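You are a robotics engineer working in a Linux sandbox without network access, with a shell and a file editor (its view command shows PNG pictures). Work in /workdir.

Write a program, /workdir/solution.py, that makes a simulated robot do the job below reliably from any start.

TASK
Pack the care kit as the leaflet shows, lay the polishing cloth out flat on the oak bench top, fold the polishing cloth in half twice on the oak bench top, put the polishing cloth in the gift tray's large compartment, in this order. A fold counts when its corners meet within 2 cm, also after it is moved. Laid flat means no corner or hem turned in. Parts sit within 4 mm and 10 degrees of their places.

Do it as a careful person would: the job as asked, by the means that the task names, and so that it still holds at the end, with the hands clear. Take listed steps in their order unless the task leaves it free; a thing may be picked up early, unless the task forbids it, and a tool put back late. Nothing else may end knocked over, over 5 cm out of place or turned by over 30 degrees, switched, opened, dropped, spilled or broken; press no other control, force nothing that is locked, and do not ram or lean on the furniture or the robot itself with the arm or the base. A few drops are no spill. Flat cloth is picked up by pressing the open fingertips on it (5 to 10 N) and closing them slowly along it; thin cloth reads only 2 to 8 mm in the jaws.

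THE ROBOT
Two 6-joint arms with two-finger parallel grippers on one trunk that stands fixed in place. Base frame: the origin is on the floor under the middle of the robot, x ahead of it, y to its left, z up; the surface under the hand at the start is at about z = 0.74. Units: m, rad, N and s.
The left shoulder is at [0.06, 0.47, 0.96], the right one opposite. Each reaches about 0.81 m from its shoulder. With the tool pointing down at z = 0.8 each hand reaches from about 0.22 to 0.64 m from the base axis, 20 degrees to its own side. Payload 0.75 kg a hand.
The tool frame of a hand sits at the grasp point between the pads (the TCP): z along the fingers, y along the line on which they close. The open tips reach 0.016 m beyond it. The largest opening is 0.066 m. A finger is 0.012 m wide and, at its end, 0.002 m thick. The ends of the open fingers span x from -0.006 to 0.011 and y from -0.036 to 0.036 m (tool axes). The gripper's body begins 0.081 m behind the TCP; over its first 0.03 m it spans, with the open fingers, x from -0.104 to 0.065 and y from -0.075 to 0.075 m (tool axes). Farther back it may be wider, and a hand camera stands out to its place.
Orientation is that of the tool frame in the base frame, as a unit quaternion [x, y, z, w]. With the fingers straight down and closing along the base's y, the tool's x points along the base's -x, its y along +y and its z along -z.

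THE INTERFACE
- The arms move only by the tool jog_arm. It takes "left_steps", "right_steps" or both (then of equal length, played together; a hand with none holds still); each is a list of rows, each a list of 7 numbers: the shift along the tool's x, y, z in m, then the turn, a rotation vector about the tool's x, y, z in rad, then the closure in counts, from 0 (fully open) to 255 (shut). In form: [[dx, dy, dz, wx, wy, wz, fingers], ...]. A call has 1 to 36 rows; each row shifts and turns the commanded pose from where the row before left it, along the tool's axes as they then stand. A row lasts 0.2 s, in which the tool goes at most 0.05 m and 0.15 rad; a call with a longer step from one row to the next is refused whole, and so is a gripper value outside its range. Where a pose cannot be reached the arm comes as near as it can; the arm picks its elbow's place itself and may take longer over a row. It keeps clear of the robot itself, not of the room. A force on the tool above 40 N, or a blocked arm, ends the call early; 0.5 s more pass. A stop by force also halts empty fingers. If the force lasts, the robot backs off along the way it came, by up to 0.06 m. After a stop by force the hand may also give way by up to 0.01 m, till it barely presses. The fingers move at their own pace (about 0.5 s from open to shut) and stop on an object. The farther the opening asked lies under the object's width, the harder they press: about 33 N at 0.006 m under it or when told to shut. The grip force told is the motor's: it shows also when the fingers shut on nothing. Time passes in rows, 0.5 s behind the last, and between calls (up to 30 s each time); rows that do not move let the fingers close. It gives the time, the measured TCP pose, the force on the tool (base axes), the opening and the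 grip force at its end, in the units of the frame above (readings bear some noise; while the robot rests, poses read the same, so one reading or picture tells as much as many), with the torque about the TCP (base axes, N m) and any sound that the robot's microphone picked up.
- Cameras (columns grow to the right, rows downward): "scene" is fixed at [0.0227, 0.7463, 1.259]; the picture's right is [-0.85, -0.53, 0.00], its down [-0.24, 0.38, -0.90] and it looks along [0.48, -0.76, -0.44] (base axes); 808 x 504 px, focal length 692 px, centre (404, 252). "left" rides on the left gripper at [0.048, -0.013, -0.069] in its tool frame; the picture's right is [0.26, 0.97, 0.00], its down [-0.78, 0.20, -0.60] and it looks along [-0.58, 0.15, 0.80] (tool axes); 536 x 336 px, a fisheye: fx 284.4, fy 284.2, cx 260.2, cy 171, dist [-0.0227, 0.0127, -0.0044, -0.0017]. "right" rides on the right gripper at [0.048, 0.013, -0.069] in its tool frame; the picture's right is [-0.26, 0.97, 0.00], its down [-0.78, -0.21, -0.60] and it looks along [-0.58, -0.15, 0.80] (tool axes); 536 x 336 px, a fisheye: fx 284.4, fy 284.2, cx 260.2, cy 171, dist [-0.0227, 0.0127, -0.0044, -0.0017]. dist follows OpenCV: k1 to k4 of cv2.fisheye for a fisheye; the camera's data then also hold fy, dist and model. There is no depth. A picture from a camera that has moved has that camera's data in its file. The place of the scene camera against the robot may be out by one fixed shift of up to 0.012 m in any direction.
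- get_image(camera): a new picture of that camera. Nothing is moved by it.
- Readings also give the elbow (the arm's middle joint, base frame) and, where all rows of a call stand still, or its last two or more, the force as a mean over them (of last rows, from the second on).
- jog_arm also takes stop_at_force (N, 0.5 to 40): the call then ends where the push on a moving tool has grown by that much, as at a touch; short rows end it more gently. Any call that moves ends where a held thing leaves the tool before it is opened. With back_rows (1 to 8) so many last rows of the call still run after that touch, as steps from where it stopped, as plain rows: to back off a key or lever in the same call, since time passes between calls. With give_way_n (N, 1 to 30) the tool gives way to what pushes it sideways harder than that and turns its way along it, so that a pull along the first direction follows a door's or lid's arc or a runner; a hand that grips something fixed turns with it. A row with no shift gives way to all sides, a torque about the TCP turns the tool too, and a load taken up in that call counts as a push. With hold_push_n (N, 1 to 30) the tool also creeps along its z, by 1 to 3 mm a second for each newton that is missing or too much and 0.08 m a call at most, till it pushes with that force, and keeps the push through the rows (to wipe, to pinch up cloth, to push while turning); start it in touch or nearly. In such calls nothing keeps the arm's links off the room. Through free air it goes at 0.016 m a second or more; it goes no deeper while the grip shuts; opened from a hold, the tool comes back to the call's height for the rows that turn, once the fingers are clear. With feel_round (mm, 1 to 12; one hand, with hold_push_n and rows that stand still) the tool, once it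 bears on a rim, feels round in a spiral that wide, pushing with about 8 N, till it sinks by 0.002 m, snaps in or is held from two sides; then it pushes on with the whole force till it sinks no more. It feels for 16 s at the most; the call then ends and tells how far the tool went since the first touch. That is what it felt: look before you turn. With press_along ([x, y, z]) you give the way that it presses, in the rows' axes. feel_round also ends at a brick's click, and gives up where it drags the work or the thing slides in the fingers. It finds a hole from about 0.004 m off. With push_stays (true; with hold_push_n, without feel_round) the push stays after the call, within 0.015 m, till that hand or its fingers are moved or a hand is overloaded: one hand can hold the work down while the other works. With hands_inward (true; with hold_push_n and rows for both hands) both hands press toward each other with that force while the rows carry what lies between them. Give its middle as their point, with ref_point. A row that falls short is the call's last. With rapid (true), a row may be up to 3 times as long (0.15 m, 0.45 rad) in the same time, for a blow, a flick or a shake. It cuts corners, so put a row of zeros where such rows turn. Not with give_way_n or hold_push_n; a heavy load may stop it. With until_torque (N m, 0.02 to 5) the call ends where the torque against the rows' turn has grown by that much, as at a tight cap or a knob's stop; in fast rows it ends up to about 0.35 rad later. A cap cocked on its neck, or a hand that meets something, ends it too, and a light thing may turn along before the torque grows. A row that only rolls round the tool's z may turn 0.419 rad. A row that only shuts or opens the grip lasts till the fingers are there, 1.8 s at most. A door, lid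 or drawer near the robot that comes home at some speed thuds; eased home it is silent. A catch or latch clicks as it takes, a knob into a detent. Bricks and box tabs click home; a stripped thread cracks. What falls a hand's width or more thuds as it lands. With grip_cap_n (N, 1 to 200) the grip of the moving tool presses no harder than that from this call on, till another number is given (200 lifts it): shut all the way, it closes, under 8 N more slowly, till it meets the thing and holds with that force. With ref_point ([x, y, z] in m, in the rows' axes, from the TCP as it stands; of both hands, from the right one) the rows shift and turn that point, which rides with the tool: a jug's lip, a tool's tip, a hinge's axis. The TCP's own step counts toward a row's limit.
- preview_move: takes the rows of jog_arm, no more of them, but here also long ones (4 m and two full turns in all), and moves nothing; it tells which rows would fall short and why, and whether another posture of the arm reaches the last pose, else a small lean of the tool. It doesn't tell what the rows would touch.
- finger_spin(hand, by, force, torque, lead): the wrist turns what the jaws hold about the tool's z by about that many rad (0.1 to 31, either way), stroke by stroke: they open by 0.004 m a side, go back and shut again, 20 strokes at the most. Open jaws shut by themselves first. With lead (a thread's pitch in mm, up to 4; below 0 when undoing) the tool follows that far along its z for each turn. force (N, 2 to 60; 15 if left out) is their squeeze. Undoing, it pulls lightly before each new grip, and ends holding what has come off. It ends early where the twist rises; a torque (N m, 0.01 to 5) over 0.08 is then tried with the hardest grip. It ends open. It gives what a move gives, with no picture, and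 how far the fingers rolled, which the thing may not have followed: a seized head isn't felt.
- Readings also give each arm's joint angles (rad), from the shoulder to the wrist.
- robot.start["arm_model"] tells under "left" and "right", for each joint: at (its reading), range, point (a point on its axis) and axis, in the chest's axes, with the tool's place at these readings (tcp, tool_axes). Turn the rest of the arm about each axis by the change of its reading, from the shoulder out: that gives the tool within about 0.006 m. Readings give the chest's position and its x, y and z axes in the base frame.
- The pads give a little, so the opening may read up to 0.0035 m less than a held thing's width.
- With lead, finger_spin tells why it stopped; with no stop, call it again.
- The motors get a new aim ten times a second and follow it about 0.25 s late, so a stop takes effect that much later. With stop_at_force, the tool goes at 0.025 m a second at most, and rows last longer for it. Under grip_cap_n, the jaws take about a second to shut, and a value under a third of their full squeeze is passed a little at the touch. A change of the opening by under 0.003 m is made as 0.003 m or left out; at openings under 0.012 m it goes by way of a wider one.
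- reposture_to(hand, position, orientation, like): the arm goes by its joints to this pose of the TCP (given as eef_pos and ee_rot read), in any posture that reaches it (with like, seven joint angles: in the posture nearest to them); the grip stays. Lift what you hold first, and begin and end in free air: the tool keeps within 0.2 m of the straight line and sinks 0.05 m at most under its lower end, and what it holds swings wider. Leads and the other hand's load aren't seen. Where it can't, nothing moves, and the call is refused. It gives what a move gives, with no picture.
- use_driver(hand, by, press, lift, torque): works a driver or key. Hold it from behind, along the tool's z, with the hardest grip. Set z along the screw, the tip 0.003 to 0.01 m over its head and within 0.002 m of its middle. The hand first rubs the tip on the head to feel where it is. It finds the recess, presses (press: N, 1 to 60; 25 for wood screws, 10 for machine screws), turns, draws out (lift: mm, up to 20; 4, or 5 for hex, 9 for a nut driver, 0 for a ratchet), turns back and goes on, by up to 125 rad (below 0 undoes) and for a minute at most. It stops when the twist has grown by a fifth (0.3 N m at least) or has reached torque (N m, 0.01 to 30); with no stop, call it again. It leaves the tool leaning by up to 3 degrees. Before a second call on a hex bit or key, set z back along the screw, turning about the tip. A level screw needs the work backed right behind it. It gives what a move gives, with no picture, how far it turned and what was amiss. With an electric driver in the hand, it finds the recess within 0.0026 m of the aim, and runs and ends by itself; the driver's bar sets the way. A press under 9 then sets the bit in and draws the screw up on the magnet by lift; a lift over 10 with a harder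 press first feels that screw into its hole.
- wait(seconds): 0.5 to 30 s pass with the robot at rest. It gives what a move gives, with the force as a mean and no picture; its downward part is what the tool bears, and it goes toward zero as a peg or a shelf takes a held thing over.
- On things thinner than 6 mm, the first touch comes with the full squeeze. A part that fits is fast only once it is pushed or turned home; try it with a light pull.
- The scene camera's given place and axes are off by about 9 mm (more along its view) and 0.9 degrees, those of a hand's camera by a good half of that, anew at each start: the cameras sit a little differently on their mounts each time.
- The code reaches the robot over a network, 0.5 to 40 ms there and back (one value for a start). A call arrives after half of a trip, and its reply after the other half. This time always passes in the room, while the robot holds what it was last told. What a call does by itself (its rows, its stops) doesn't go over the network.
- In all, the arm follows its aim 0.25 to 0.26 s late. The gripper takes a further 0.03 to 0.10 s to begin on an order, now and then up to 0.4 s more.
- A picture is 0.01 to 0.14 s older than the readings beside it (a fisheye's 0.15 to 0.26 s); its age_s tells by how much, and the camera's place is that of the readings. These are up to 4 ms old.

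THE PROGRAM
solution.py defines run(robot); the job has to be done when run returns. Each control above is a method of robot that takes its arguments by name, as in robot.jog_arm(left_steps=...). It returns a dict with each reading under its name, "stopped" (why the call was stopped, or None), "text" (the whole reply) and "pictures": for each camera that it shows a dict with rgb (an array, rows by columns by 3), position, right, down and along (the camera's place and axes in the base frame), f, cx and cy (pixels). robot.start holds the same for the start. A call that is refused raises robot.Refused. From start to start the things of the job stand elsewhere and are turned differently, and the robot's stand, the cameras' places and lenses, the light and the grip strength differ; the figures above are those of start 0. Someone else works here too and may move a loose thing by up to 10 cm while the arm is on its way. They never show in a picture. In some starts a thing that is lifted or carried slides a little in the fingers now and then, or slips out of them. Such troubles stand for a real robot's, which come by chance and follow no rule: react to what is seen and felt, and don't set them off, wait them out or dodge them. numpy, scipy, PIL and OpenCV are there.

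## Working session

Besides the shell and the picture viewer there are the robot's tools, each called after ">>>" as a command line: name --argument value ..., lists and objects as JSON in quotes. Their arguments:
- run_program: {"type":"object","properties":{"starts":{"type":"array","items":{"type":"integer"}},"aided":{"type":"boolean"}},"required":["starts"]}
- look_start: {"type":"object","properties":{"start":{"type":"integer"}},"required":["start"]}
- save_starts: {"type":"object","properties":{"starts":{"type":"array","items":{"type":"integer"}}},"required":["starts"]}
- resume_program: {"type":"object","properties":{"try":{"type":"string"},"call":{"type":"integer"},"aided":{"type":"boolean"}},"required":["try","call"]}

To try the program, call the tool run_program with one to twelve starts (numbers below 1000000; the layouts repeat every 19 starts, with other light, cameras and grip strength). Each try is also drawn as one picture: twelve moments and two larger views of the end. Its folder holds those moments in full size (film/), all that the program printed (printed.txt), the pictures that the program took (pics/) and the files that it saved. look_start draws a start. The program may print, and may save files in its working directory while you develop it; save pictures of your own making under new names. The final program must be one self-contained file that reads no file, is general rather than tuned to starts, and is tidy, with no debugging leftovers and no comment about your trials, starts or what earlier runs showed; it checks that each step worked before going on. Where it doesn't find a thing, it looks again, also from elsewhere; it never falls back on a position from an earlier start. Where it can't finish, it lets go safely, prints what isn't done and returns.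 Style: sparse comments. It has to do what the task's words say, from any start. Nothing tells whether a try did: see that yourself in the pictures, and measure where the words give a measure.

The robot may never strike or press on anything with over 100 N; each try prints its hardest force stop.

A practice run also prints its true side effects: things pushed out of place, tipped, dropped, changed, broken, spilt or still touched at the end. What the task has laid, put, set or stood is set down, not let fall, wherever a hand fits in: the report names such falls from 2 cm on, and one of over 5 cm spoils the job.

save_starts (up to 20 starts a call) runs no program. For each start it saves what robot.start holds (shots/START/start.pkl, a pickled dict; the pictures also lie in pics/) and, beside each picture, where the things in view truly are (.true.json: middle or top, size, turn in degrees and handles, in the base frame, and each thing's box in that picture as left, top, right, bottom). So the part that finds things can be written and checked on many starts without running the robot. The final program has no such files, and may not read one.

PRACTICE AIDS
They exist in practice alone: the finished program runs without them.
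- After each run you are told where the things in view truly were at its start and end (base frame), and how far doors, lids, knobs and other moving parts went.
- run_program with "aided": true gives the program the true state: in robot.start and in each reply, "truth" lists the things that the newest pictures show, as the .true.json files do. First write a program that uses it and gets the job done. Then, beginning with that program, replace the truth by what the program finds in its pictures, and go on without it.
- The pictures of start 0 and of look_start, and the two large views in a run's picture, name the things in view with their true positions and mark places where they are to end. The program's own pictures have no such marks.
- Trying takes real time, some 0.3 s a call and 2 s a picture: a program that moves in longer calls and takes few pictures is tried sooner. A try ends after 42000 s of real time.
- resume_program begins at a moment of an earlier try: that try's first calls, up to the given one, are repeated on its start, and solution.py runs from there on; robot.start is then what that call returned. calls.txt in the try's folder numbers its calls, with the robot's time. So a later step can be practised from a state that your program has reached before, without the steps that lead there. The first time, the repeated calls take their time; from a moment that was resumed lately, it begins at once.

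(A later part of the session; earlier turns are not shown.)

```bash
cd /workdir; cat src/l_folder.py
```

```text
class Hands:
    """The ways in which the hands take hold of cloth."""

    def __init__(self, rig):
        self.rig = rig

    def stances(self, arm, places, yaws, opening, give=0.0, floor=0.0, twist=0.0):
        """Orientations, the best first, with which both fingertips can stand on the bench at the places."""
        options = [(0.5 * k + 1.5 * abs(turn) + abs(lean), yaw + turn, lean) for k, yaw in enumerate(yaws)
                   for turn in np.arange(-give, give + 0.01, 0.2) for lean in np.arange(-0.6, 0.91, 0.1)]
        for _, yaw, lean in sorted(options):
            R = downward(yaw, lean)
            poses = [tip_pose(place, floor + height, R @ rz(-k * twist)) for k, place in enumerate(places)
                     for height in (0.0, 0.03, 0.065)]
            joints = [arm.solve(*pose, 0.008) for pose in poses]
            if all(q is not None and q[4] > 0.12 for q in joints) and all(
                    self.rig.hand_gap(pose, opening, touch=("bench",)) > 0.007 for pose in poses):
                yield yaw, R

    def stance(self, *args, **options):
        for found in self.stances(*args, **options):
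            return found
        raise Trouble("the hand has no room at the cloth")

    def hover(self, arm, place, R, opening=OPEN, floor=0.0, alone=True):
        self.rig.go(arm, arm.solve(*tip_pose(place, floor + 0.065, R)), opening, alone=alone, still=1)

    def touch(self, arm, place, R, opening, floor=0.0):
        self.rig.move({arm: [tip_pose(place, floor + h, R) for h in (0.05, 0.016)]}, 0.08, opening=opening, trust=1)
        self.rig.move({arm: [tip_pose(place, floor + 0.003, R)]}, 0.04, trust=0)

    def press(self, arm, steps, force):
        """Runs steps of pose and opening while the fingertips bear on the bench."""
        rows = [arm.row(q, opening) for pose, opening in steps for q in [arm.solve(*pose)] if q is not None]
        self.rig.push(arm, rows, force)

    def pinch(self, arm, drift=0 * UP, force=5):
        """Shuts the fingers along the bench, the one toward `drift` staying put, and tries the hold with a short lift."""
        (p, R), opening = arm.aim(), arm.opening
        widths = [opening] * 2 + list(np.linspace(opening, 0, 2 + round(opening / 0.0055))) + [0, 0]
        self.press(arm, [((p + drift * (opening - width) / 2, R), width) for width in widths], force)
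        arm.opening = 0.0
        with contextlib.suppress(Stopped):
            self.lift(arm, rise=0.018, still=2)
            return self.holds(arm)
        return False

    @staticmethod
    def holds(arm):
        return 0.0009 < arm.width < 0.025

    def let_go(self, *arms, opening=0.04, rise=0.07):
        self.rig.grip(arms, opening, 3)
        self.lift(*arms, rise=rise)

    def lift(self, *arms, rise=0.07, **options):
        poses = {arm: (arm.aim()[0] + rise * UP, arm.aim()[1]) for arm in arms}
        self.rig.move({arm: [(p, arm.leaning(p, R, 0.004))] for arm, (p, R) in poses.items()}, 0.12, **options)

    @staticmethod
    def over(arm, place, height, R):
        return tip_pose(place, height, arm.leaning(at(place, BENCH_Z + TIP + height), R))

    def drag(self, arm, start, end, twist=0.0):
        """Slides the cloth with the fingertips pressed on it."""
        yaw = bearing(start - arm.chain.shoulder) - twist / 2
        _, R = self.stance(arm, [start, end], [yaw, yaw + math.pi / 2, yaw - math.pi / 2], 0.012, 0.4, twist=twist)
        self.hover(arm, start, R, 0.012)
        self.touch(arm, start, R, 0.012)
        shares = np.r_[0, np.linspace(0, 1, int(norm(end - start) / 0.012) + 3), 1]
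        self.press(arm, [(tip_pose(start + t * (end - start), 0.003, R @ rz(-t * twist)), 0.012) for t in shares], 2)
        self.lift(arm)


class Folder(Hands):
    """Spreads and folds the cloth between the tray and the basket, and lays it in the tray."""
    AHEAD = heading(0)

    def __init__(self, rig, tray, bench, basket, side):
        super().__init__(rig)
        self.tray, self.basket, self.side, self.out = tray, basket, side, heading(side * math.pi / 2)
        self.main = rig.left if side > 0 else rig.right
        self.helper, self.wall, self.front = rig.other(self.main), side * bench.sides[side], bench.front
        self.origin = (max(bench.front, 0.24) + 0.008) * self.AHEAD + (tray.footprint() @ self.out[:2]).max() * self.out
        self.home = self.last_seen = self.spot(0.155, 0.175)
        self.tail = -self.AHEAD

    def spot(self, ahead, aside):
        """A place, measured from where the tray's side meets the bench's front edge."""
        return self.origin + ahead * self.AHEAD + aside * self.out

    def views(self, place, distance=0.4, ways=((0.0, 0.1),)):
        """Pictures of a place, slanted in those of the given ways that the arm can manage."""
        arm, ray, views = self.main, unit([-0.42, 0.05 * self.side, 0.9]), []
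        for toward, slant in ways:
            with contextlib.suppress(Trouble):
                q = viewpoint(self.rig, arm, at(place, BENCH_Z), distance, toward, slant, 0.4 * (toward - self.side), ray)
                self.rig.go(arm, q, OPEN, still=1)
                views.append(self.rig.look(arm))
        return views or sweep(self.rig, 0.32)

    def see(self, distance=0.4, z=BENCH_Z + 0.002):
        self.rig.park(self.helper)
        ways = (1.3, 0.45), (0, -0.1), (-1.3, 0.45)
        views = self.views(self.last_seen, distance, ways)
        outline = Outline(views, z)
        if outline.share < 0.04:
            outline = Outline(sweep(self.rig, 0.32), z)
            if outline.share < 0.04:
                raise Trouble("the cloth is nowhere to be seen")
            views = self.views(outline.centre, distance, ways)
            outline = Outline(views, z)
        for _ in range(3):
            if len(outline.hidden) > 10:
                views += self.views(outline.hidden[len(outline.hidden) // 2], distance)
                outline = Outline(views, z)
        self.last_seen = outline.centre
        return outline

    def see_basket(self):
        near, facing = self.basket.place, self.basket.yaw
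        basket = Basket.find(self.views(near, 0.4, ((1.0, 0.45), (-0.5, 0.2))), near, facing)
        if basket is None:
            views = sweep(self.rig, 0.38)
            for ahead, aside in itertools.product((0.2, 0.42), (0.2, 0.42)):
                basket = basket or Basket.find(views, self.spot(ahead, aside), facing)
        if basket is None:
            raise Trouble("the basket is nowhere to be seen")
        self.basket, self.rig.room["basket"] = basket, basket.solids()
        return basket

    def move_basket(self, goal):
        """Slides the basket by its near wall; turns it where there is room."""
        def hold(place, yaw):
            return self.over(arm, place - Basket.RIM.mean() * heading(yaw), 0.035, downward(yaw - self.side * math.pi / 2))
        arm = self.main
        for _ in range(5):
            basket = self.see_basket()
            if norm(basket.place - goal.place) < 0.015 and abs(basket.yaw - goal.yaw) < 0.12:
                return
            p, R = hold(basket.place, basket.yaw)
            self.rig.go(arm, arm.solve(p - 0.06 * R[:, 2], R), 0.03)
            self.rig.move({arm: [(p, R)]}, 0.08)
            self.rig.grip([arm], 0.0, 4)
            if self.holds(arm):
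                path = []
                for t in np.linspace(0, 1, 7)[1:]:
                    step = Basket(basket.place + t * (goal.place - basket.place), basket.yaw + t * (goal.yaw - basket.yaw))
                    excess = (step.footprint() @ self.out[:2]).max() + 0.012 - self.wall
                    path.append(hold(step.place - (t < 1) * max(0.0, excess) * self.out, step.yaw))
                with contextlib.suppress(Stopped):
                    self.rig.move({arm: path}, 0.08)
                yaw = bearing(-arm.pose()[1][:, 0]) + self.side * math.pi / 2
                self.basket = Basket(at(arm.tips(), 0) + Basket.RIM.mean() * heading(yaw), yaw)
                self.rig.room["basket"] = self.basket.solids()
            self.rig.grip([arm], 0.024, 3)
            self.lift(arm, rise=0.06)
        raise Trouble("the basket cannot be moved")

    def draw_out(self):
        """Pinches the cloth at the basket's wall and draws it over that wall, so that two corners trail behind."""
        arm, leave = self.main, -self.out
        self.move_basket(Basket(self.spot(0.19, 0.49), 0.0))
        middle, R = self.basket.place - 0.02 * self.AHEAD, downward(bearing(leave), 0.4)
        for depth in (0.06, 0.05, 0.04):
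            self.hover(arm, middle + depth * leave, R, 0.04, 0.03)
            self.touch(arm, middle + depth * leave, R, 0.04, 0.007)
            if self.pinch(arm):
                self.last_seen, self.tail = middle + 0.3 * leave, -leave
                path = (0.06, 0.1), (0.135, 0.11), (0.24, 0.065), (0.33, 0.03), (0.395, 0.02), (0.395, 0.012)
                self.rig.move({arm: [self.over(arm, middle + far * leave, height, R) for far, height in path]}, 0.1)
                self.let_go(arm, rise=0.09)
                return self.see_basket()
            self.let_go(arm)
        raise Trouble("the cloth cannot be pinched in the basket")

    def turn(self, outline, to, by):
        """Slides and turns the cloth under the open fingertips."""
        arm, yaw = self.main, bearing(outline.centre - self.main.chain.shoulder) - by / 2
        self.hover(arm, outline.centre, downward(yaw))
        self.touch(arm, outline.centre, downward(yaw), OPEN)
        count = int(max(abs(by) / 0.09, norm(to - outline.centre) / 0.012)) + 3
        self.press(arm, [(tip_pose(outline.centre + t * (to - outline.centre), 0.003, downward(yaw + t * by)), OPEN)
                         for t in np.r_[0, np.linspace(0, 1, count), 1]], 3)
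        self.lift(arm)
        self.last_seen, self.tail = to, rz(0.8 * by) @ self.tail

    def take_middle(self, place, floor):
        """Pinches the cloth with both fingers on it, at a place or as near to it as there is room."""
        arm, yaw = self.main, -self.side * math.pi / 2
        for step, way in itertools.product((0.0, 0.015, 0.03), np.arange(4) * math.pi / 2):
            for _, R in self.stances(arm, [place + step * heading(way)], [yaw, 0.0], 0.04, 0.8, floor):
                self.hover(arm, place + step * heading(way), R, 0.04, 0.03)
                self.touch(arm, place + step * heading(way), R, 0.04, floor + 0.002)
                if self.pinch(arm):
                    return
                raise Trouble("the cloth cannot be pinched")
        raise Trouble("the hand has no room at the cloth")

    def make_way(self, poses):
        """Moves the helping hand, with its hold on the cloth, as little as leaves the other one room for some poses."""
        arm, rig, joints = self.helper, self.rig, [self.main.solve(*pose) for pose in poses]
        if min(rig.apart(arm, arm.goal, q) for q in joints) > 0.02:
            return
        options = itertools.product(np.arange(0, 0.15, 0.02), (0.03, 0.05, 0.07, 0.1), (0.4, 0.7, 1.0))
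        for aside, height, lean in sorted(options, key=lambda o: math.hypot(o[0], o[1]) + 0.02 * o[2]):
            R = rot(np.cross(self.out, UP) * lean) @ arm.upright()
            poses = [(arm.aim()[0] + 0.025 * UP, arm.aim()[1]), self.over(arm, arm.tips() - aside * self.out, height, R)]
            track = arm.track([(p, arm.leaning(p, R, 0.004)) for p, R in poses], pieces=6)
            if track and min(rig.apart(arm, track[-1], q) for q in joints) > 0.02 and all(
                    q[4] > 0.1 and rig.arm_gap(arm, q) > 0.008 for q in track[5:]):
                return rig.follow({arm: track}, 0.1)
        raise Trouble("the hands have no room side by side")

    def approach(self, arm, place, R, opening, alone):
        if not alone:
            self.make_way([tip_pose(place, height, R) for height in (0.0, 0.03, 0.065)])
        self.hover(arm, place, R, opening, alone=alone)

    def trail(self):
        """Lets the cloth hang from one hand and draws it out along the bench, away from the robot."""
        arm, start, end = self.main, self.spot(0.04, 0.12), self.spot(0.34, 0.22)
        here, R = arm.tips(), downward(bearing(end - start) - self.side * math.pi / 2)
        self.rig.move({arm: [self.over(arm, here, 0.2, arm.aim()[1]), self.over(arm, here, 0.42, arm.upright())]}, 0.18)
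        self.rig.follow({arm: [arm.solve(*self.over(arm, start, 0.4, R))]}, 0.15, still=3)
        self.rig.move({arm: [self.over(arm, start + (end - start) * share, height, R)
                             for share, height in ((0, 0.28), (0.75, 0.06), (1, 0.035), (1, 0.012))]}, 0.15)
        self.let_go(arm)
        self.last_seen, self.tail = end + 0.14 * unit(start - end), unit(start - end)

    def lay(self, width):
        """Lets the cloth hang between both hands and draws it onto the bench toward the robot."""
        a, b = (at(arm.tips(), 0) for arm in (self.helper, self.main))
        reach = max(x for x in np.arange(0, 0.33, 0.005) if norm(self.spot(x, 0.07) - at(self.helper.chain.shoulder, 0)) < 0.745)
        far, near = self.spot(reach, 0.07 + width / 2), self.spot(max(-0.025, reach - 0.3), 0.09 + width / 2)
        turn, up, down = wrap(bearing(self.out) - bearing(b - a)), {}, {}
        for arm, sign in ((self.helper, -1), (self.main, 1)):
            def pose(place, height, share=1.0, lean=0.0):
                spin = np.clip(turn, arm.goal[5] - 2.4, arm.goal[5] + 2.4)
                R = rot(np.cross(UP, sign * unit(b - a)) * 0.2) @ arm.upright()
                return self.over(arm, place, height, ry(lean) @ rz(share * spin) @ blend(arm.aim()[1], R, min(1.0, 2 * share)))
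            up[arm] = []
            for t in np.linspace(0, 1, 6):
                half = sign * (t * width + (1 - t) * max(norm(b - a), 0.16)) / 2 * heading(bearing(b - a) + t * turn)
                middle = a + unit(b - a) * max(norm(b - a), 0.16) / 2
                up[arm].append(pose((1 - t) * middle + t * (far - 0.1 * self.AHEAD) + half, min(0.32, 0.1 + 0.7 * t), t))
            up[arm].append(pose(far + half, 0.3))
            down[arm] = [pose(far + (near - far) * share + half, height, 1, 0.2 * lean) for share, height, lean in
                         ((0, 0.255, 0), (0.36, 0.15, 0), (0.72, 0.05, 0.7), (1, 0.03, 1), (1, 0.01, 1))]
        self.rig.move(up, 0.15, still=3)
        self.rig.move(down, 0.15)
        self.let_go(*down, opening=0.03)
        self.last_seen, self.tail = near + 0.12 * self.AHEAD, -self.AHEAD
        outline = self.see()
        self.tow(outline, outline.centre + (self.spot(0.36, 0) - outline.extreme(self.AHEAD)) @ self.AHEAD * self.AHEAD, -outline.yaw())

    def tow(self, outline, to, by=0.0):
        """Slides the cloth's middle to a place, pulling where the cloth swings round by about the angle wanted."""
        way, length = unit(to - outline.centre), norm(to - outline.centre)
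        arms = outline.inside(0.035) - outline.centre
        arms = arms[arms @ way > 0.45 * (arms @ way).max()]
        radii, before = np.linalg.norm(arms, axis=1), np.arctan2(np.cross(way, arms)[:, 2], arms @ way)
        turns = 2 * np.arctan(np.tan(before / 2) * np.exp(-length * radii / (radii ** 2 + 0.013 * outline.share))) - before
        best = np.argmin(np.abs(turns - by) - 1.5 * arms @ way)
        self.drag(self.main, outline.centre + arms[best], to + rz(turns[best]) @ arms[best], turns[best])
        self.last_seen, self.tail = to, rz(turns[best]) @ self.tail

    def clear_place(self, outline, to, by=0.0):
        """The nearest place for the cloth's middle that keeps it on the bench and off the tray when turned."""
        points = to + np.vstack([(outline.points - outline.centre) @ rz(t * by).T for t in (0.5, 0.75, 1)]) - self.origin
        return to + max(0.0, 0.002 - (points @ self.AHEAD).min()) * self.AHEAD + max(0.0, 0.02 - (points @ self.out).min()) * self.out

    def unroll(self, outline):
        """Draws the cloth away from where it falls short, which rolls out what is tucked under it."""
        ahead, aside = outline.shortfall()[1] @ np.column_stack([self.AHEAD, self.out])
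        legs = [self.spot(0.185 - 0.04 * np.sign(ahead), 0.41), self.home + 0.005 * self.AHEAD]
        if aside > 0:
            legs = [self.spot(0.185 + 0.03 * np.sign(ahead), 0.41), self.spot(0.195 - 0.03 * np.sign(ahead), 0.19)]
        self.tow(outline, legs[0], -outline.yaw())
        outline = self.see()
        self.tow(outline, self.clear_place(outline, legs[1], -outline.yaw()), -outline.yaw())

    def grips(self, outline):
        """The two corners, the helping hand's first, that most likely end one hem; None if there are no such."""
        def chance(pair):
            return pair[0].chance(self.tail) * pair[1].chance(self.tail) * (1 + outline.is_hem(*pair))
        pair = max((p for p in itertools.combinations(outline.corners, 2)
                    if 0.08 < norm(p[0].place - p[1].place) < 0.295 and chance(p) > 0.3), key=chance, default=None)
        return pair[::-1] if pair and np.cross(pair[0].spoke, pair[1].spoke)[2] * self.side > 0 else pair

    def open_out(self, outline):
        """Hangs the cloth from the best hold that its outline offers, and lays it down again."""
        for k in range(8):
            pair = self.grips(outline)
            if pair is None:
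                break
            first, second = pair
            self.tail = unit(first.spoke + second.spoke)
            ahead, aside = (first.place - self.origin) @ np.column_stack([self.AHEAD, self.out])
            by = wrap(bearing(self.out + 0.25 * self.AHEAD) - bearing(second.place - first.place))
            if 0.005 < ahead < 0.11 + 0.01 * k and 0.015 < aside < 0.085 + 0.01 * k and abs(by) < 0.45:
                return self.lay(self.take_pair(outline, first, second))
            by *= abs(by) > 0.35
            if outline.share > 0.62 and by:
                there = self.spot(0.19, 0.4 if (outline.centre - self.origin) @ self.out < 0.3 else 0.19)
                self.tow(outline, self.clear_place(outline, there, np.clip(by, -0.7, 0.7)), by)
            else:
                self.turn(outline, self.clear_place(outline, self.spot(0.05, 0.06) - rz(by) @ first.spoke, by), 1.1 * by)
            outline = self.see()
        place, inward = outline.straight_edge(sorted(outline.corners, key=lambda c: -c.chance(self.tail))[:2])
        self.take_hem(self.main, outline, place, inward, heading(wrap(2 * bearing(inward) + math.pi) / 2), least=0.031)
        return self.trail()

    def take_pair(self, outline, first, second):
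        """Takes a hem at both its corners; gives how far apart the hands may go."""
        width = np.clip(norm(second.place - first.place) + 0.015, 0.23, 0.268) if outline.is_hem(first, second) else 0.268
        for arm, corner, other in ((self.helper, first, second), (self.main, second, first)):
            toward, inset = unit(other.place - corner.place), 0.02 if corner.angle > 1.25 else 0.028
            along = unit(max(corner.legs, key=lambda leg: leg @ toward) + 0.4 * toward)
            inward = np.cross(along, UP) * np.sign(np.cross(along, UP) @ sum(corner.legs))
            self.take_hem(arm, outline, corner.place + inset * along, inward, along, alone=arm is self.helper)
            width -= inset
        return width

    def spread(self):
        """Works the cloth until it lies flat, squarely in front of both hands."""
        parked, unrolled, failures = Basket(self.spot(0.47, 0.45), 0.0), 0.0, 0
        for _ in range(40):
            outline = self.see()
            try:
                if outline.covers(self.basket.place) or outline.mask[outline.PLAN.fill(self.basket.footprint())].mean() > 0.5:
                    self.draw_out()
                elif failures % 3 == 2 or outline.mask[outline.PLAN.fill(self.basket.footprint())].mean() > 0.02:
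                    self.take_middle((outline.extreme(heading(failures)) + outline.centre) / 2, 0.0)
                    self.trail()
                elif norm(self.basket.place - parked.place) > 0.05:
                    self.move_basket(parked)
                elif (outline.extreme(-self.AHEAD) - self.origin) @ self.AHEAD < -0.004:
                    self.tow(outline, self.clear_place(outline, self.home) + 0.015 * self.AHEAD)
                elif outline.flat():
                    if norm(self.home - outline.centre) < 0.015 and abs(outline.yaw()) < 0.1:
                        return outline
                    if abs(outline.yaw()) > 0.3:
                        self.unroll(outline)
                    else:
                        (self.tow if norm(self.home - outline.centre) > 0.04 else self.turn)(outline, self.home, -outline.yaw())
                elif outline.share > max(0.65, unrolled + 0.02):
                    unrolled = outline.share
                    self.unroll(outline)
                else:
                    unrolled = 0.0
                    self.open_out(outline)
                failures = 0
            except Trouble:
                failures += 1
                self.recover()
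        raise Trouble("the cloth does not lie flat")

    def recover(self):
        """Sets down whatever of the cloth the hands hold and raises them."""
        for arm in (self.helper, self.main):
            with contextlib.suppress(Trouble):
                holders = [a for a in self.rig.arms if a.opening == 0 and self.holds(a)]
                if holders == [arm] and arm.tips()[2] > BENCH_Z + 0.025:
                    self.rig.park(self.rig.other(arm))
                    self.trail() if arm is self.main else self.rig.move(
                        {arm: [self.over(arm, self.spot(0.13, 0.09), height, arm.upright())
                               for height in (max(0.06, arm.tips()[2] - BENCH_Z - 0.05), 0.012)]}, 0.12)
            with contextlib.suppress(Trouble):
                if arm.opening == 0 or arm.tips()[2] < BENCH_Z + 0.05:
                    self.let_go(arm, opening=0.03)

    def corners(self, outline):
        """The outline's corners: near and far ones, each on the tray's side first."""
        return [outline.extreme(a * self.AHEAD + b * self.out) for a in (-1, 1) for b in (-1, 1)]

    def take_hem(self, arm, outline, place, inward, along, inset=0.0, alone=True, least=0.022, layers=1, yaw=None):
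        """Pinches a hem with one finger on the cloth and one beside it; gives the length of cloth in the jaws.

        With an inset, `place` is a corner and the hold lies that far along the hem from it."""
        def middle():
            start = outline.hem(place + 0.014 * inward, -along) if inset else place
            return outline.hem(start + inset * along, -inward) + (bite - opening / 2) * inward
        for bite in least + np.array([0, 0.002, 0.005, 0.009, 0.014]):
            opening = bite + 0.007
            _, R = self.stance(arm, [middle()], [bearing(along) if yaw is None else yaw], opening, 0.2)
            R = rot(np.cross(inward, UP) * 0.03 * layers) @ R
            self.approach(arm, middle(), R, 0.05, alone)
            if not outline.refresh(self.rig.look(arm)):
                raise Trouble("the cloth has moved")
            self.touch(arm, middle(), R, opening)
            if self.pinch(arm, inward * (layers == 1), 5 * layers):
                return bite
            self.let_go(arm, opening=0.02, rise=0.03)
        raise Trouble("the cloth's hem cannot be pinched")

    def turn_over(self, before, holds, way, slid, height):
        """Swings held hems round the fold line to the places that `holds` gives with the bites, and strokes them out."""
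        facing = {arm: arm.upright() for arm in holds}
        for angles in ((1.5, 1.0), (0.65, 0.3, 0.0)):
            moved = before.slide([self.rig.look(arm) for arm in holds], way, 0.07, slid)
            self.rig.move({arm: [self.over(arm, moved(place) + (radius * math.cos(a) - 0.14) * way,
                                           height + 0.003 + radius * math.sin(a), facing[arm])
                                 for a in angles for radius in [0.133 - bite - 0.012 * math.sin(a)]]
                           for arm, (place, bite) in holds.items()}, 0.1, still=1)
        self.rig.grip(list(holds), 0.02, 2)
        strokes = {arm: [self.over(arm, arm.tips() + far * way, height + rise, facing[arm])
                         for far, rise in ((0.008, 0), (bite + 0.02, 0.008))] for arm, (_, bite) in holds.items()}
        self.rig.move({arm: [(p + 0.01 * abs(R[2, 1]) * UP, R) for p, R in poses] for arm, poses in strokes.items()}, 0.05)
        self.lift(*holds)
        self.last_seen = moved(before.hem(before.centre + 0.13 * way, way)) - 0.07 * way

    def smooth(self, corner, way, height):
        """Brushes out over a corner just above the layers, which tips over a flap that stands up there."""
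        arm, start, end = self.main, corner - 0.095 * way, corner + 0.015 * way
        R = downward(wrap(2 * bearing(way)) / 2)
        self.hover(arm, start, R, 0.02)
        self.rig.move({arm: [self.over(arm, place, height + rise, R) for place, rise in
                             ((start, 0.004), (start + 0.015 * way, 0), (end, 0), (end, 0.04))]}, 0.06)

    def first_fold(self, outline):
        """Carries the near corners to the far ones, a hand each; lifting them draws the far ones into reach."""
        before, (n0, n1, f0, f1) = copy.copy(outline), self.corners(outline)
        ahead = unit(f0 + f1 - n0 - n1)
        aside = np.cross(UP, ahead) * self.side
        sides = {self.helper: (n0, aside), self.main: (n1, -aside)}
        bites = {arm: self.take_hem(arm, outline, corner, ahead, along, 0.016, arm is self.helper)
                 for arm, (corner, along) in sides.items()}
        middle = (self.main.tips() + self.helper.tips()) / 2
        half = min(0.12, norm(self.main.tips() - middle))
        back = (self.front + 0.025 - middle @ self.AHEAD) * ahead
        self.rig.move({arm: [self.over(arm, middle - half * along + share * back, height, downward(bearing(along)))
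                             for share, height in ((0, 0.1), (1, 0.175))]
                       for arm, (_, along) in sides.items()}, 0.12, still=2)
        middle = (before.hem(f0 - 0.014 * ahead, -aside) + before.hem(f1 - 0.014 * ahead, aside)) / 2
        holds = {arm: (before.hem(middle - half * along, ahead), bites[arm]) for arm, (_, along) in sides.items()}
        self.turn_over(before, holds, ahead, 0.2, 0.007)

    def second_fold(self, outline):
        """Carries the strip's end at the tray over to its other end."""
        arm, before, (n0, n1, f0, f1) = self.main, copy.copy(outline), self.corners(outline)
        along = unit(n1 + f1 - n0 - f0)
        ahead = np.cross(along, UP) * self.side
        bite = self.take_hem(arm, outline, f0, along, -ahead, 0.072, least=0.03, layers=2, yaw=bearing(ahead))
        self.rig.move({arm: [self.over(arm, arm.tips() + far * along, height, arm.upright())
                             for far, height in ((0.015, 0.05), (0.05, 0.085))]}, 0.1, still=2)
        place = before.hem(before.hem(f1 - 0.014 * along, ahead) - 0.062 * ahead, along)
        self.turn_over(before, {arm: (place, bite)}, along, 0.08, 0.011)

    def shake_out(self, outline, outward):
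        """Undoes the folds by drawing off the top layer from its hem toward `outward`."""
        self.take_hem(self.main, outline, outline.hem(outline.centre + 0.05 * outward, outward), -outward, heading(wrap(2 * bearing(outward) + math.pi) / 2))
        self.trail()

    def take_spine(self, outline):
        """Slips one finger under the packet's folded side; gives where the packet's middle lies from the hand."""
        arm, (n0, n1, f0, f1) = self.main, self.corners(outline)
        along = unit(n1 + f1 - n0 - f0 + self.side * np.cross(UP, f0 + f1 - n0 - n1))
        ahead = np.cross(along, UP) * self.side
        R = downward(bearing(ahead), 0.6, bearing(along))
        for bite in (0.008, 0.013, 0.018):
            self.hover(arm, outline.hem((n0 + f0) / 2, -along), R, 0.04)
            if not outline.refresh(self.rig.look(arm)):
                raise Trouble("the cloth has moved")
            spine = outline.hem((n0 + f0) / 2, -along)

            def pose(depth, opening, height=0.001):
                return tip_pose(spine + depth * along, height, R)[0] + R[:, 1] * self.side * opening / 2, R
            self.rig.move({arm: [pose(-0.014, 0.04, h) for h in (0.04, 0.014)]}, 0.08, trust=1)
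            self.rig.move({arm: [pose(-0.014, 0.04)]}, 0.04, trust=0)
            steps = [(-0.014, 0.04), *np.linspace((-0.014, 0.04), (bite, 0.04), 5),
                     *np.linspace((bite, 0.04), (bite + 0.004, 0), 8)] + [(bite + 0.004, 0)] * 2
            self.press(arm, [(pose(*step), step[1]) for step in steps], 3)
            if self.holds(arm):
                return ahead
            self.let_go(arm, opening=0.02)
        raise Trouble("the folded cloth cannot be taken")

    def stow(self, outline):
        """Draws the packet over the tray's wall into the large compartment."""
        arm, ahead = self.main, self.take_spine(outline)
        middle = at(self.tray.world([-0.034, 0, 0]), 0)
        inward = max((heading(self.tray.yaw + k * math.pi / 2) for k in range(4)), key=lambda d: -d @ self.out)
        start, first, last = at(arm.tips(), 0), arm.aim()[1], downward(bearing(np.cross(UP, inward) * self.side))
        middle = middle + ((start - outline.centre) @ ahead) * np.cross(UP, inward) * self.side
        marks = ((start + 0.02 * inward, 0.04, 0.2), (middle - 0.14 * inward, 0.065, 0.6), (middle - 0.06 * inward, 0.065, 1),
                 (middle + 0.02 * inward, 0.05, 1), (middle + 0.05 * inward, 0.016, 1))
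        self.rig.move({arm: [self.over(arm, place, height, blend(first, last, t)) for place, height, t in marks]}, 0.1, trust=1)
        self.let_go(arm, opening=0.03, rise=0.09)
        self.last_seen = middle
```

>>> resume_program --try "085_start12" --call 154 --aided true

```text
start 12: the program ran to its end; ended at 331 s after 7 calls; force stops 2, the hardest at 40 N; side effects: care basket was pushed out of place; picture: runs/086_start12/film.png
truly, at the start (base frame, m): silver dip jar middle [0.455, 0.251, 0.772], turned -118.0 degrees; gem wash bottle middle [0.636, 0.231, 0.755], turned -93.0 degrees; rouge stick middle [0.391, 0.206, 0.769], turned 108.0 degrees; polish stick middle [0.277, 0.283, 0.772], turned 47.0 degrees; buffing block middle [0.34, 0.315, 0.768], turned -17.0 degrees; polishing cloth middle [0.513, -0.402, 0.759], its own corners [[0.621, -0.333, 0.781], [0.442, -0.305, 0.745], [0.402, -0.459, 0.745], [0.583, -0.478, 0.747]], 41% lying open; oak bench top top [0.645, 0.085, 0.74], turned -90.0 degrees; gift tray's large compartment top [0.396, 0.085, 0.745], turned -90.0 degrees; care goods board middle [0.44, 0.265, 0.744], turned -90.0 degrees; gift tray middle [0.43, 0.085, 0.753], turned -90.0 degrees; small basket middle [0.51, -0.4, 0.77], turned -105.0 degrees
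truly, at the end (base frame, m): silver dip jar middle [0.455, 0.251, 0.772], turned -118.0 degrees; gem wash bottle middle [0.636, 0.231, 0.755], turned -93.0 degrees; rouge stick middle [0.391, 0.206, 0.769], turned 108.0 degrees; polish stick middle [0.277, 0.283, 0.772], turned 47.0 degrees; buffing block middle [0.34, 0.315, 0.768], turned -17.0 degrees; polishing cloth middle [0.408, -0.13, 0.743], its own corners [[0.55, -0.199, 0.741], [0.275, -0.192, 0.741], [0.274, -0.193, 0.75], [0.548, -0.197, 0.745]], 51% lying open; oak bench top top [0.645, 0.085, 0.74], turned -90.0 degrees; gift tray's large compartment top [0.396, 0.085, 0.745], turned -90.0 degrees; gift tray middle [0.43, 0.085, 0.753], turned -90.0 degrees
```

```bash
cd /workdir; cat src/k_outline.py; cat dev/x_m.py; sed -n '1,/#MAIN/p' dev/x_cloth.py
```

```text
class Corner:
    """A point of the cloth's outline that may be one of its own corners."""

    def __init__(self, outline, index):
        def along(a, b):
            return outline.points[(index + np.arange(a, b, np.sign(b))) % len(outline.points)]

        def blur(a, b):
            return sample(outline.blur, outline.PLAN.cells(along(a, b))).mean()
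        self.index, self.place, self.spoke = index, outline.points[index], outline.points[index] - outline.centre
        self.legs = [unit(along(12 * s, 22 * s).mean(0) - along(2 * s, 9 * s).mean(0)) for s in (1, -1)]
        self.angle, self.blur = angle(*self.legs), blur(-5, 5) + 0.23 * max(blur(3, 25), blur(-3, -25))

    def chance(self, tail):
        """Own corners tend to be square, to lie flat, to stand far out and to trail behind."""
        odds = math.exp(1.25 * unit(self.spoke) @ tail + 16 * norm(self.spoke) - 2.5 * abs(self.angle - 1.5) - 300 * self.blur - 0.3)
        return odds / (1 + odds)


class Outline:
    """The cloth as seen from above. Where the views disagree on its edge (`blur`), it is off the bench."""
    SIDE = 0.28
    PLAN = Plan((0.1, -0.8), (1.0, 0.8), 0.002)

    def __init__(self, views, z=BENCH_Z + 0.002):
        self.z = z
        cloth, ground, seen = np.any([self.classify(view) for view in views], 0)
        self.blur = cv2.distanceTransform(morph(cloth, cv2.MORPH_CLOSE, 2).astype(np.uint8), cv2.DIST_L2, 3) * self.PLAN.cell
        self.trace(cloth & ~ground)
        self.hidden = self.PLAN.xy[morph(self.mask, cv2.MORPH_DILATE, 2) & ~seen]

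    def classify(self, view):
        colours, seen = self.PLAN.lay(view, self.z)
        seen &= np.linalg.norm(self.PLAN.xy - view.c[:2], axis=-1) < 1.6 * (view.c[2] - self.z)
        return seen & is_cloth(colours), seen & (is_wood(colours) | is_tray(colours)), seen

    def trace(self, mask):
        mask = largest(morph(morph(mask, cv2.MORPH_CLOSE, 2), cv2.MORPH_OPEN, 1))
        self.mask = ndimage.binary_fill_holes(mask)
        self.share, self.corners = self.mask.sum() * (self.PLAN.cell / self.SIDE) ** 2, []
        if self.share < 0.04:
            return
        self.centre = at(self.PLAN.xy[self.mask].mean(0), 0)
        ring = cv2.findContours(self.mask.astype(np.uint8), cv2.RETR_EXTERNAL, cv2.CHAIN_APPROX_NONE)[0][0][:, 0]
        ring = ndimage.gaussian_filter1d(self.PLAN.places(ring), 0.8, axis=0, mode="wrap")
        run = np.r_[0, np.cumsum(np.linalg.norm(np.diff(ring, axis=0), axis=1))]
        marks = np.arange(0, run[-1], self.PLAN.cell)
        self.points = np.column_stack([np.interp(marks, run, ring[:, 0]), np.interp(marks, run, ring[:, 1]), 0 * marks])
        before, after = unit(self.points - np.roll(self.points, 12, 0)), unit(np.roll(self.points, -12, 0) - self.points)
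        bend = np.arctan2(np.cross(before, after)[:, 2], (before * after).sum(1))
        bend *= np.sign(bend.sum())
        peaks = (bend > 0.65) & (bend == ndimage.maximum_filter1d(bend, 25, mode="wrap"))
        self.corners = [Corner(self, i) for i in np.flatnonzero(peaks)]

    def refresh(self, view):
        """Takes a close picture's word for what it shows; tells whether the cloth is still where it was."""
        cloth, ground, _ = self.classify(view)
        changed = (cloth & ~self.mask) | (ground & self.mask)
        self.trace(cloth | (self.mask & ~ground))
        return self.share >= 0.04 and not morph(changed, cv2.MORPH_OPEN, 9).any()

    def extreme(self, direction):
        return self.points[np.argmax(self.points @ direction)]

    def inside(self, margin):
        """Places on the cloth that keep a margin from its edge, or as much of one as there is."""
        depth = cv2.distanceTransform(self.mask.astype(np.uint8), cv2.DIST_L2, 5) * self.PLAN.cell
        places = self.PLAN.xy[depth >= min(margin, 0.7 * depth.max())]
        return np.column_stack([places, np.zeros(len(places))])

    def covers(self, place):
        return sample(self.mask.astype(np.float32), self.PLAN.cells(place)) > 0.5

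    def hem(self, place, outward):
        """Where the cloth ends on the line through a place."""
        line = at(place, 0) + np.arange(-0.08, 0.08, 0.001)[:, None] * outward
        inside = self.covers(line)
        if not inside.any():
            raise Trouble("the cloth's hem is not where it was")
        return line[inside][-1]

    def is_hem(self, a, b):
        """Whether one whole hem runs straight between two corners."""
        across, (i, j) = np.cross(UP, unit(b.place - a.place)), sorted((a.index, b.index))
        off = np.abs((self.points - a.place) @ across)
        bulge = min(off[i:j].max(), np.r_[off[j:], off[:i]].max())
        return bulge < 0.025 and 0.19 < norm(b.place - a.place) < 0.295 and min(a.angle, b.angle) > 0.75

    def straight_edge(self, corners):
        """A place well along the longest straight edge that leaves one of the corners, and the way inward there."""
        def run(index, sense):
            line = self.points[(index + sense * np.arange(3, 76)) % len(self.points)]
            count = max(n for n in range(1, len(line)) if np.abs(np.cross(line[:n] - line[0], unit(line[n] - line[0]))).max() < 0.004)
            return line[:count + 1]
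        line = max((run(k, sense) for k in [c.index for c in corners] or [0] for sense in (1, -1)), key=len)
        inward = np.cross(UP, unit(line[-1] - line[0]))
        return line[-len(line) // 8], inward * np.sign(inward @ (self.centre - line[-1]))

    def yaw(self):
        return wrap(4 * math.radians(cv2.minAreaRect((self.points[:, :2] * 1000).astype(np.float32))[2])) / 4

    def shortfall(self):
        """How far the cloth falls short of a full square at worst, and toward which side."""
        middle, _, degrees = cv2.minAreaRect((self.points[:, :2] * 1000).astype(np.float32))
        corners = rectangle(np.array(middle) / 1000, math.radians(degrees), self.SIDE / 2)
        rim = np.linspace(corners, np.roll(corners, 1, 0), 12, endpoint=False).reshape(-1, 2)
        outside = cv2.distanceTransform((~self.mask).astype(np.uint8), cv2.DIST_L2, 5) * self.PLAN.cell
        misses = sample(outside, self.PLAN.cells(rim))
        return misses.max(), unit(at(rim[np.argmax(misses)], 0) - self.centre)

    def flat(self):
        square = sum(c.angle < 1.95 for c in self.corners) == len(self.corners) == 4
        return square and self.share > 0.915 and self.shortfall()[0] < 0.02

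    def slide(self, views, outward, depth, farthest):
        """Finds how the cloth's end toward `outward` has slid inward; gives the map from old places to new."""
        end = self.points @ outward > self.extreme(outward) @ outward - depth
        normal = np.cross(UP, unit(np.roll(self.points, -3, 0) - np.roll(self.points, 3, 0)))[end][::2]
        points = self.points[end][::2]
        normal *= np.sign(((points - self.centre) * normal).sum())
        cloth, ground, _ = np.any([self.classify(view) for view in views], 0)
        field = cv2.GaussianBlur(np.where(ground, -1, cloth).astype(np.float32), (0, 0), 2)
        middle, across = points.mean(0), np.cross(UP, outward)
        shifts = np.array([b * across - a * outward for a in np.arange(-0.01, farthest, 0.002)
                           for b in np.arange(-0.024, 0.025, 0.002)])
        best = (-np.inf,)
        for turn in np.arange(-0.16, 0.161, 0.01):
            inner, outer = (sample(field, self.PLAN.cells((points + s * normal - middle) @ rz(turn).T + middle + shifts[:, None]))
                            for s in (-0.003, 0.005))
            score = (np.minimum(inner, -outer).clip(0) + inner.clip(None, 0)).sum(1)
            best = max(best, (score.max(), turn, np.argmax(score)))
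        if best[0] < 6:
            raise Trouble("the cloth's far hem is out of sight")
        return lambda p: rz(best[1]) @ (p - middle) + middle + shifts[best[2]]
exec(open('/workdir/dev/x_cloth.py').read().split('#MAIN')[0]); exec(open('/workdir/dev/mid.py').read())
def pairs(t):
    c=C(); b=min(([c[0]-c[1],c[3]-c[2]],[c[0]-c[3],c[1]-c[2]]),key=lambda r:max(map(norm,r))); log(t,mm(b))
LIMIT=480
def setup(robot):
    rig=Rig(begin(robot)); tray,bench,basket=cached(rig)
    rig.room['parts']=[Solid(tray.pocket(n)+UP*h/2,np.eye(3),(0,0,h/2),rad) for n,rad,h in zip(Tray.POCKETS,(.01,.022,.015,.025,.01),(.064,.048,.076,.046,.064))]
    f=Folder(rig,tray,bench,basket,-1); G.ctx=dict(f=f,home=basket,quiet=('basket','walls')); f.last_seen=basket.place
    return f
#MAIN
@guarded
def run(robot):
    f=setup(robot); rig=f.rig; k=start_no()
    o=f.spread()
    take_line(f,o,.02,.04,5); drape(f,f.spot(.15,.045),math.pi/2)
    o=f.see(.25); pairs('F1'); par=[('r',(.02,.05,5),(.01,.05,4)),('r',(.02,.05,12),(.01,.05,4)),('l',(.02,.05,5),(.01,.04,4))][k%3]; log('CHECK',par)
    take_strip(f,o,*par); drape(f,f.spot(.03,.105),0,lean=.15)
    o=f.see(.2); f2()
import sys; sys.path[:0]=['/workdir/dev']
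from tracer import *
import glob
trace(Folder,'see see_basket draw_out take_middle trail lay turn tow open_out spread recover take_hem first_fold second_fold take_spine stow smooth',saving=('see',))
_see=Folder.see
def see(s,*a,**k):
    if G.rec.clock>LIMIT and G.rec.tag!='': raise SystemError('time')
    return _see(s,*a,**k)
Folder.see=see; LIMIT=1250
def C(): return np.array(truth('polishing cloth')['own_corners'])+G.off
_pinch=Folder.pinch
def pinch(s,arm,*a):
    r=_pinch(s,arm,*a); s.rig.look(arm); c=C()-arm.tips(); log('pinch',arm.side,r,'%.1f'%(arm.width*1000),mm(min(c,key=norm))); return r
Folder.pinch=pinch
_grip=Rig.grip
def grip(s,arms,*a,**k):
    if G.rec.tag in ('first_fold','second_fold'): s.look(arms[-1]); log('release',*[mm(x.tips()-[0,0,.74]) for x in arms],cloth())
    _grip(s,arms,*a,**k)
Rig.grip=grip
def at_state(robot,run):
    d='%s_start%d'%(run,start_no()); t=robot.start['clock']
    N=[int(re.search(r'state(\d+)',p).group(1)) for p in glob.glob('/workdir/runs/%s/state*.pkl'%d)]
    T=[(int(l.split()[0]),int(l.split()[1])) for l in open('/workdir/runs/%s/log.txt'%d)]
    return resume(robot,d,min((abs(c-t),n) for n,c in T if n in N)[1])
def f1():
    c=C(); c=c[np.argsort(-c[:,1])]; r=[]
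    for p in (c[:2],c[2:]): p=p[np.argsort(p[:,2])]; r.append(p[1]-p[0])
    log('F1',mm(r)); return max(map(norm,r))
def f2(t='F2'):
    c=C(); c=c[np.argsort(c[:,2])]; log(t,mm(c[1:]-c[0]),mm(max(norm((a-b)[:2]) for a in c for b in c)))
#MAIN
```

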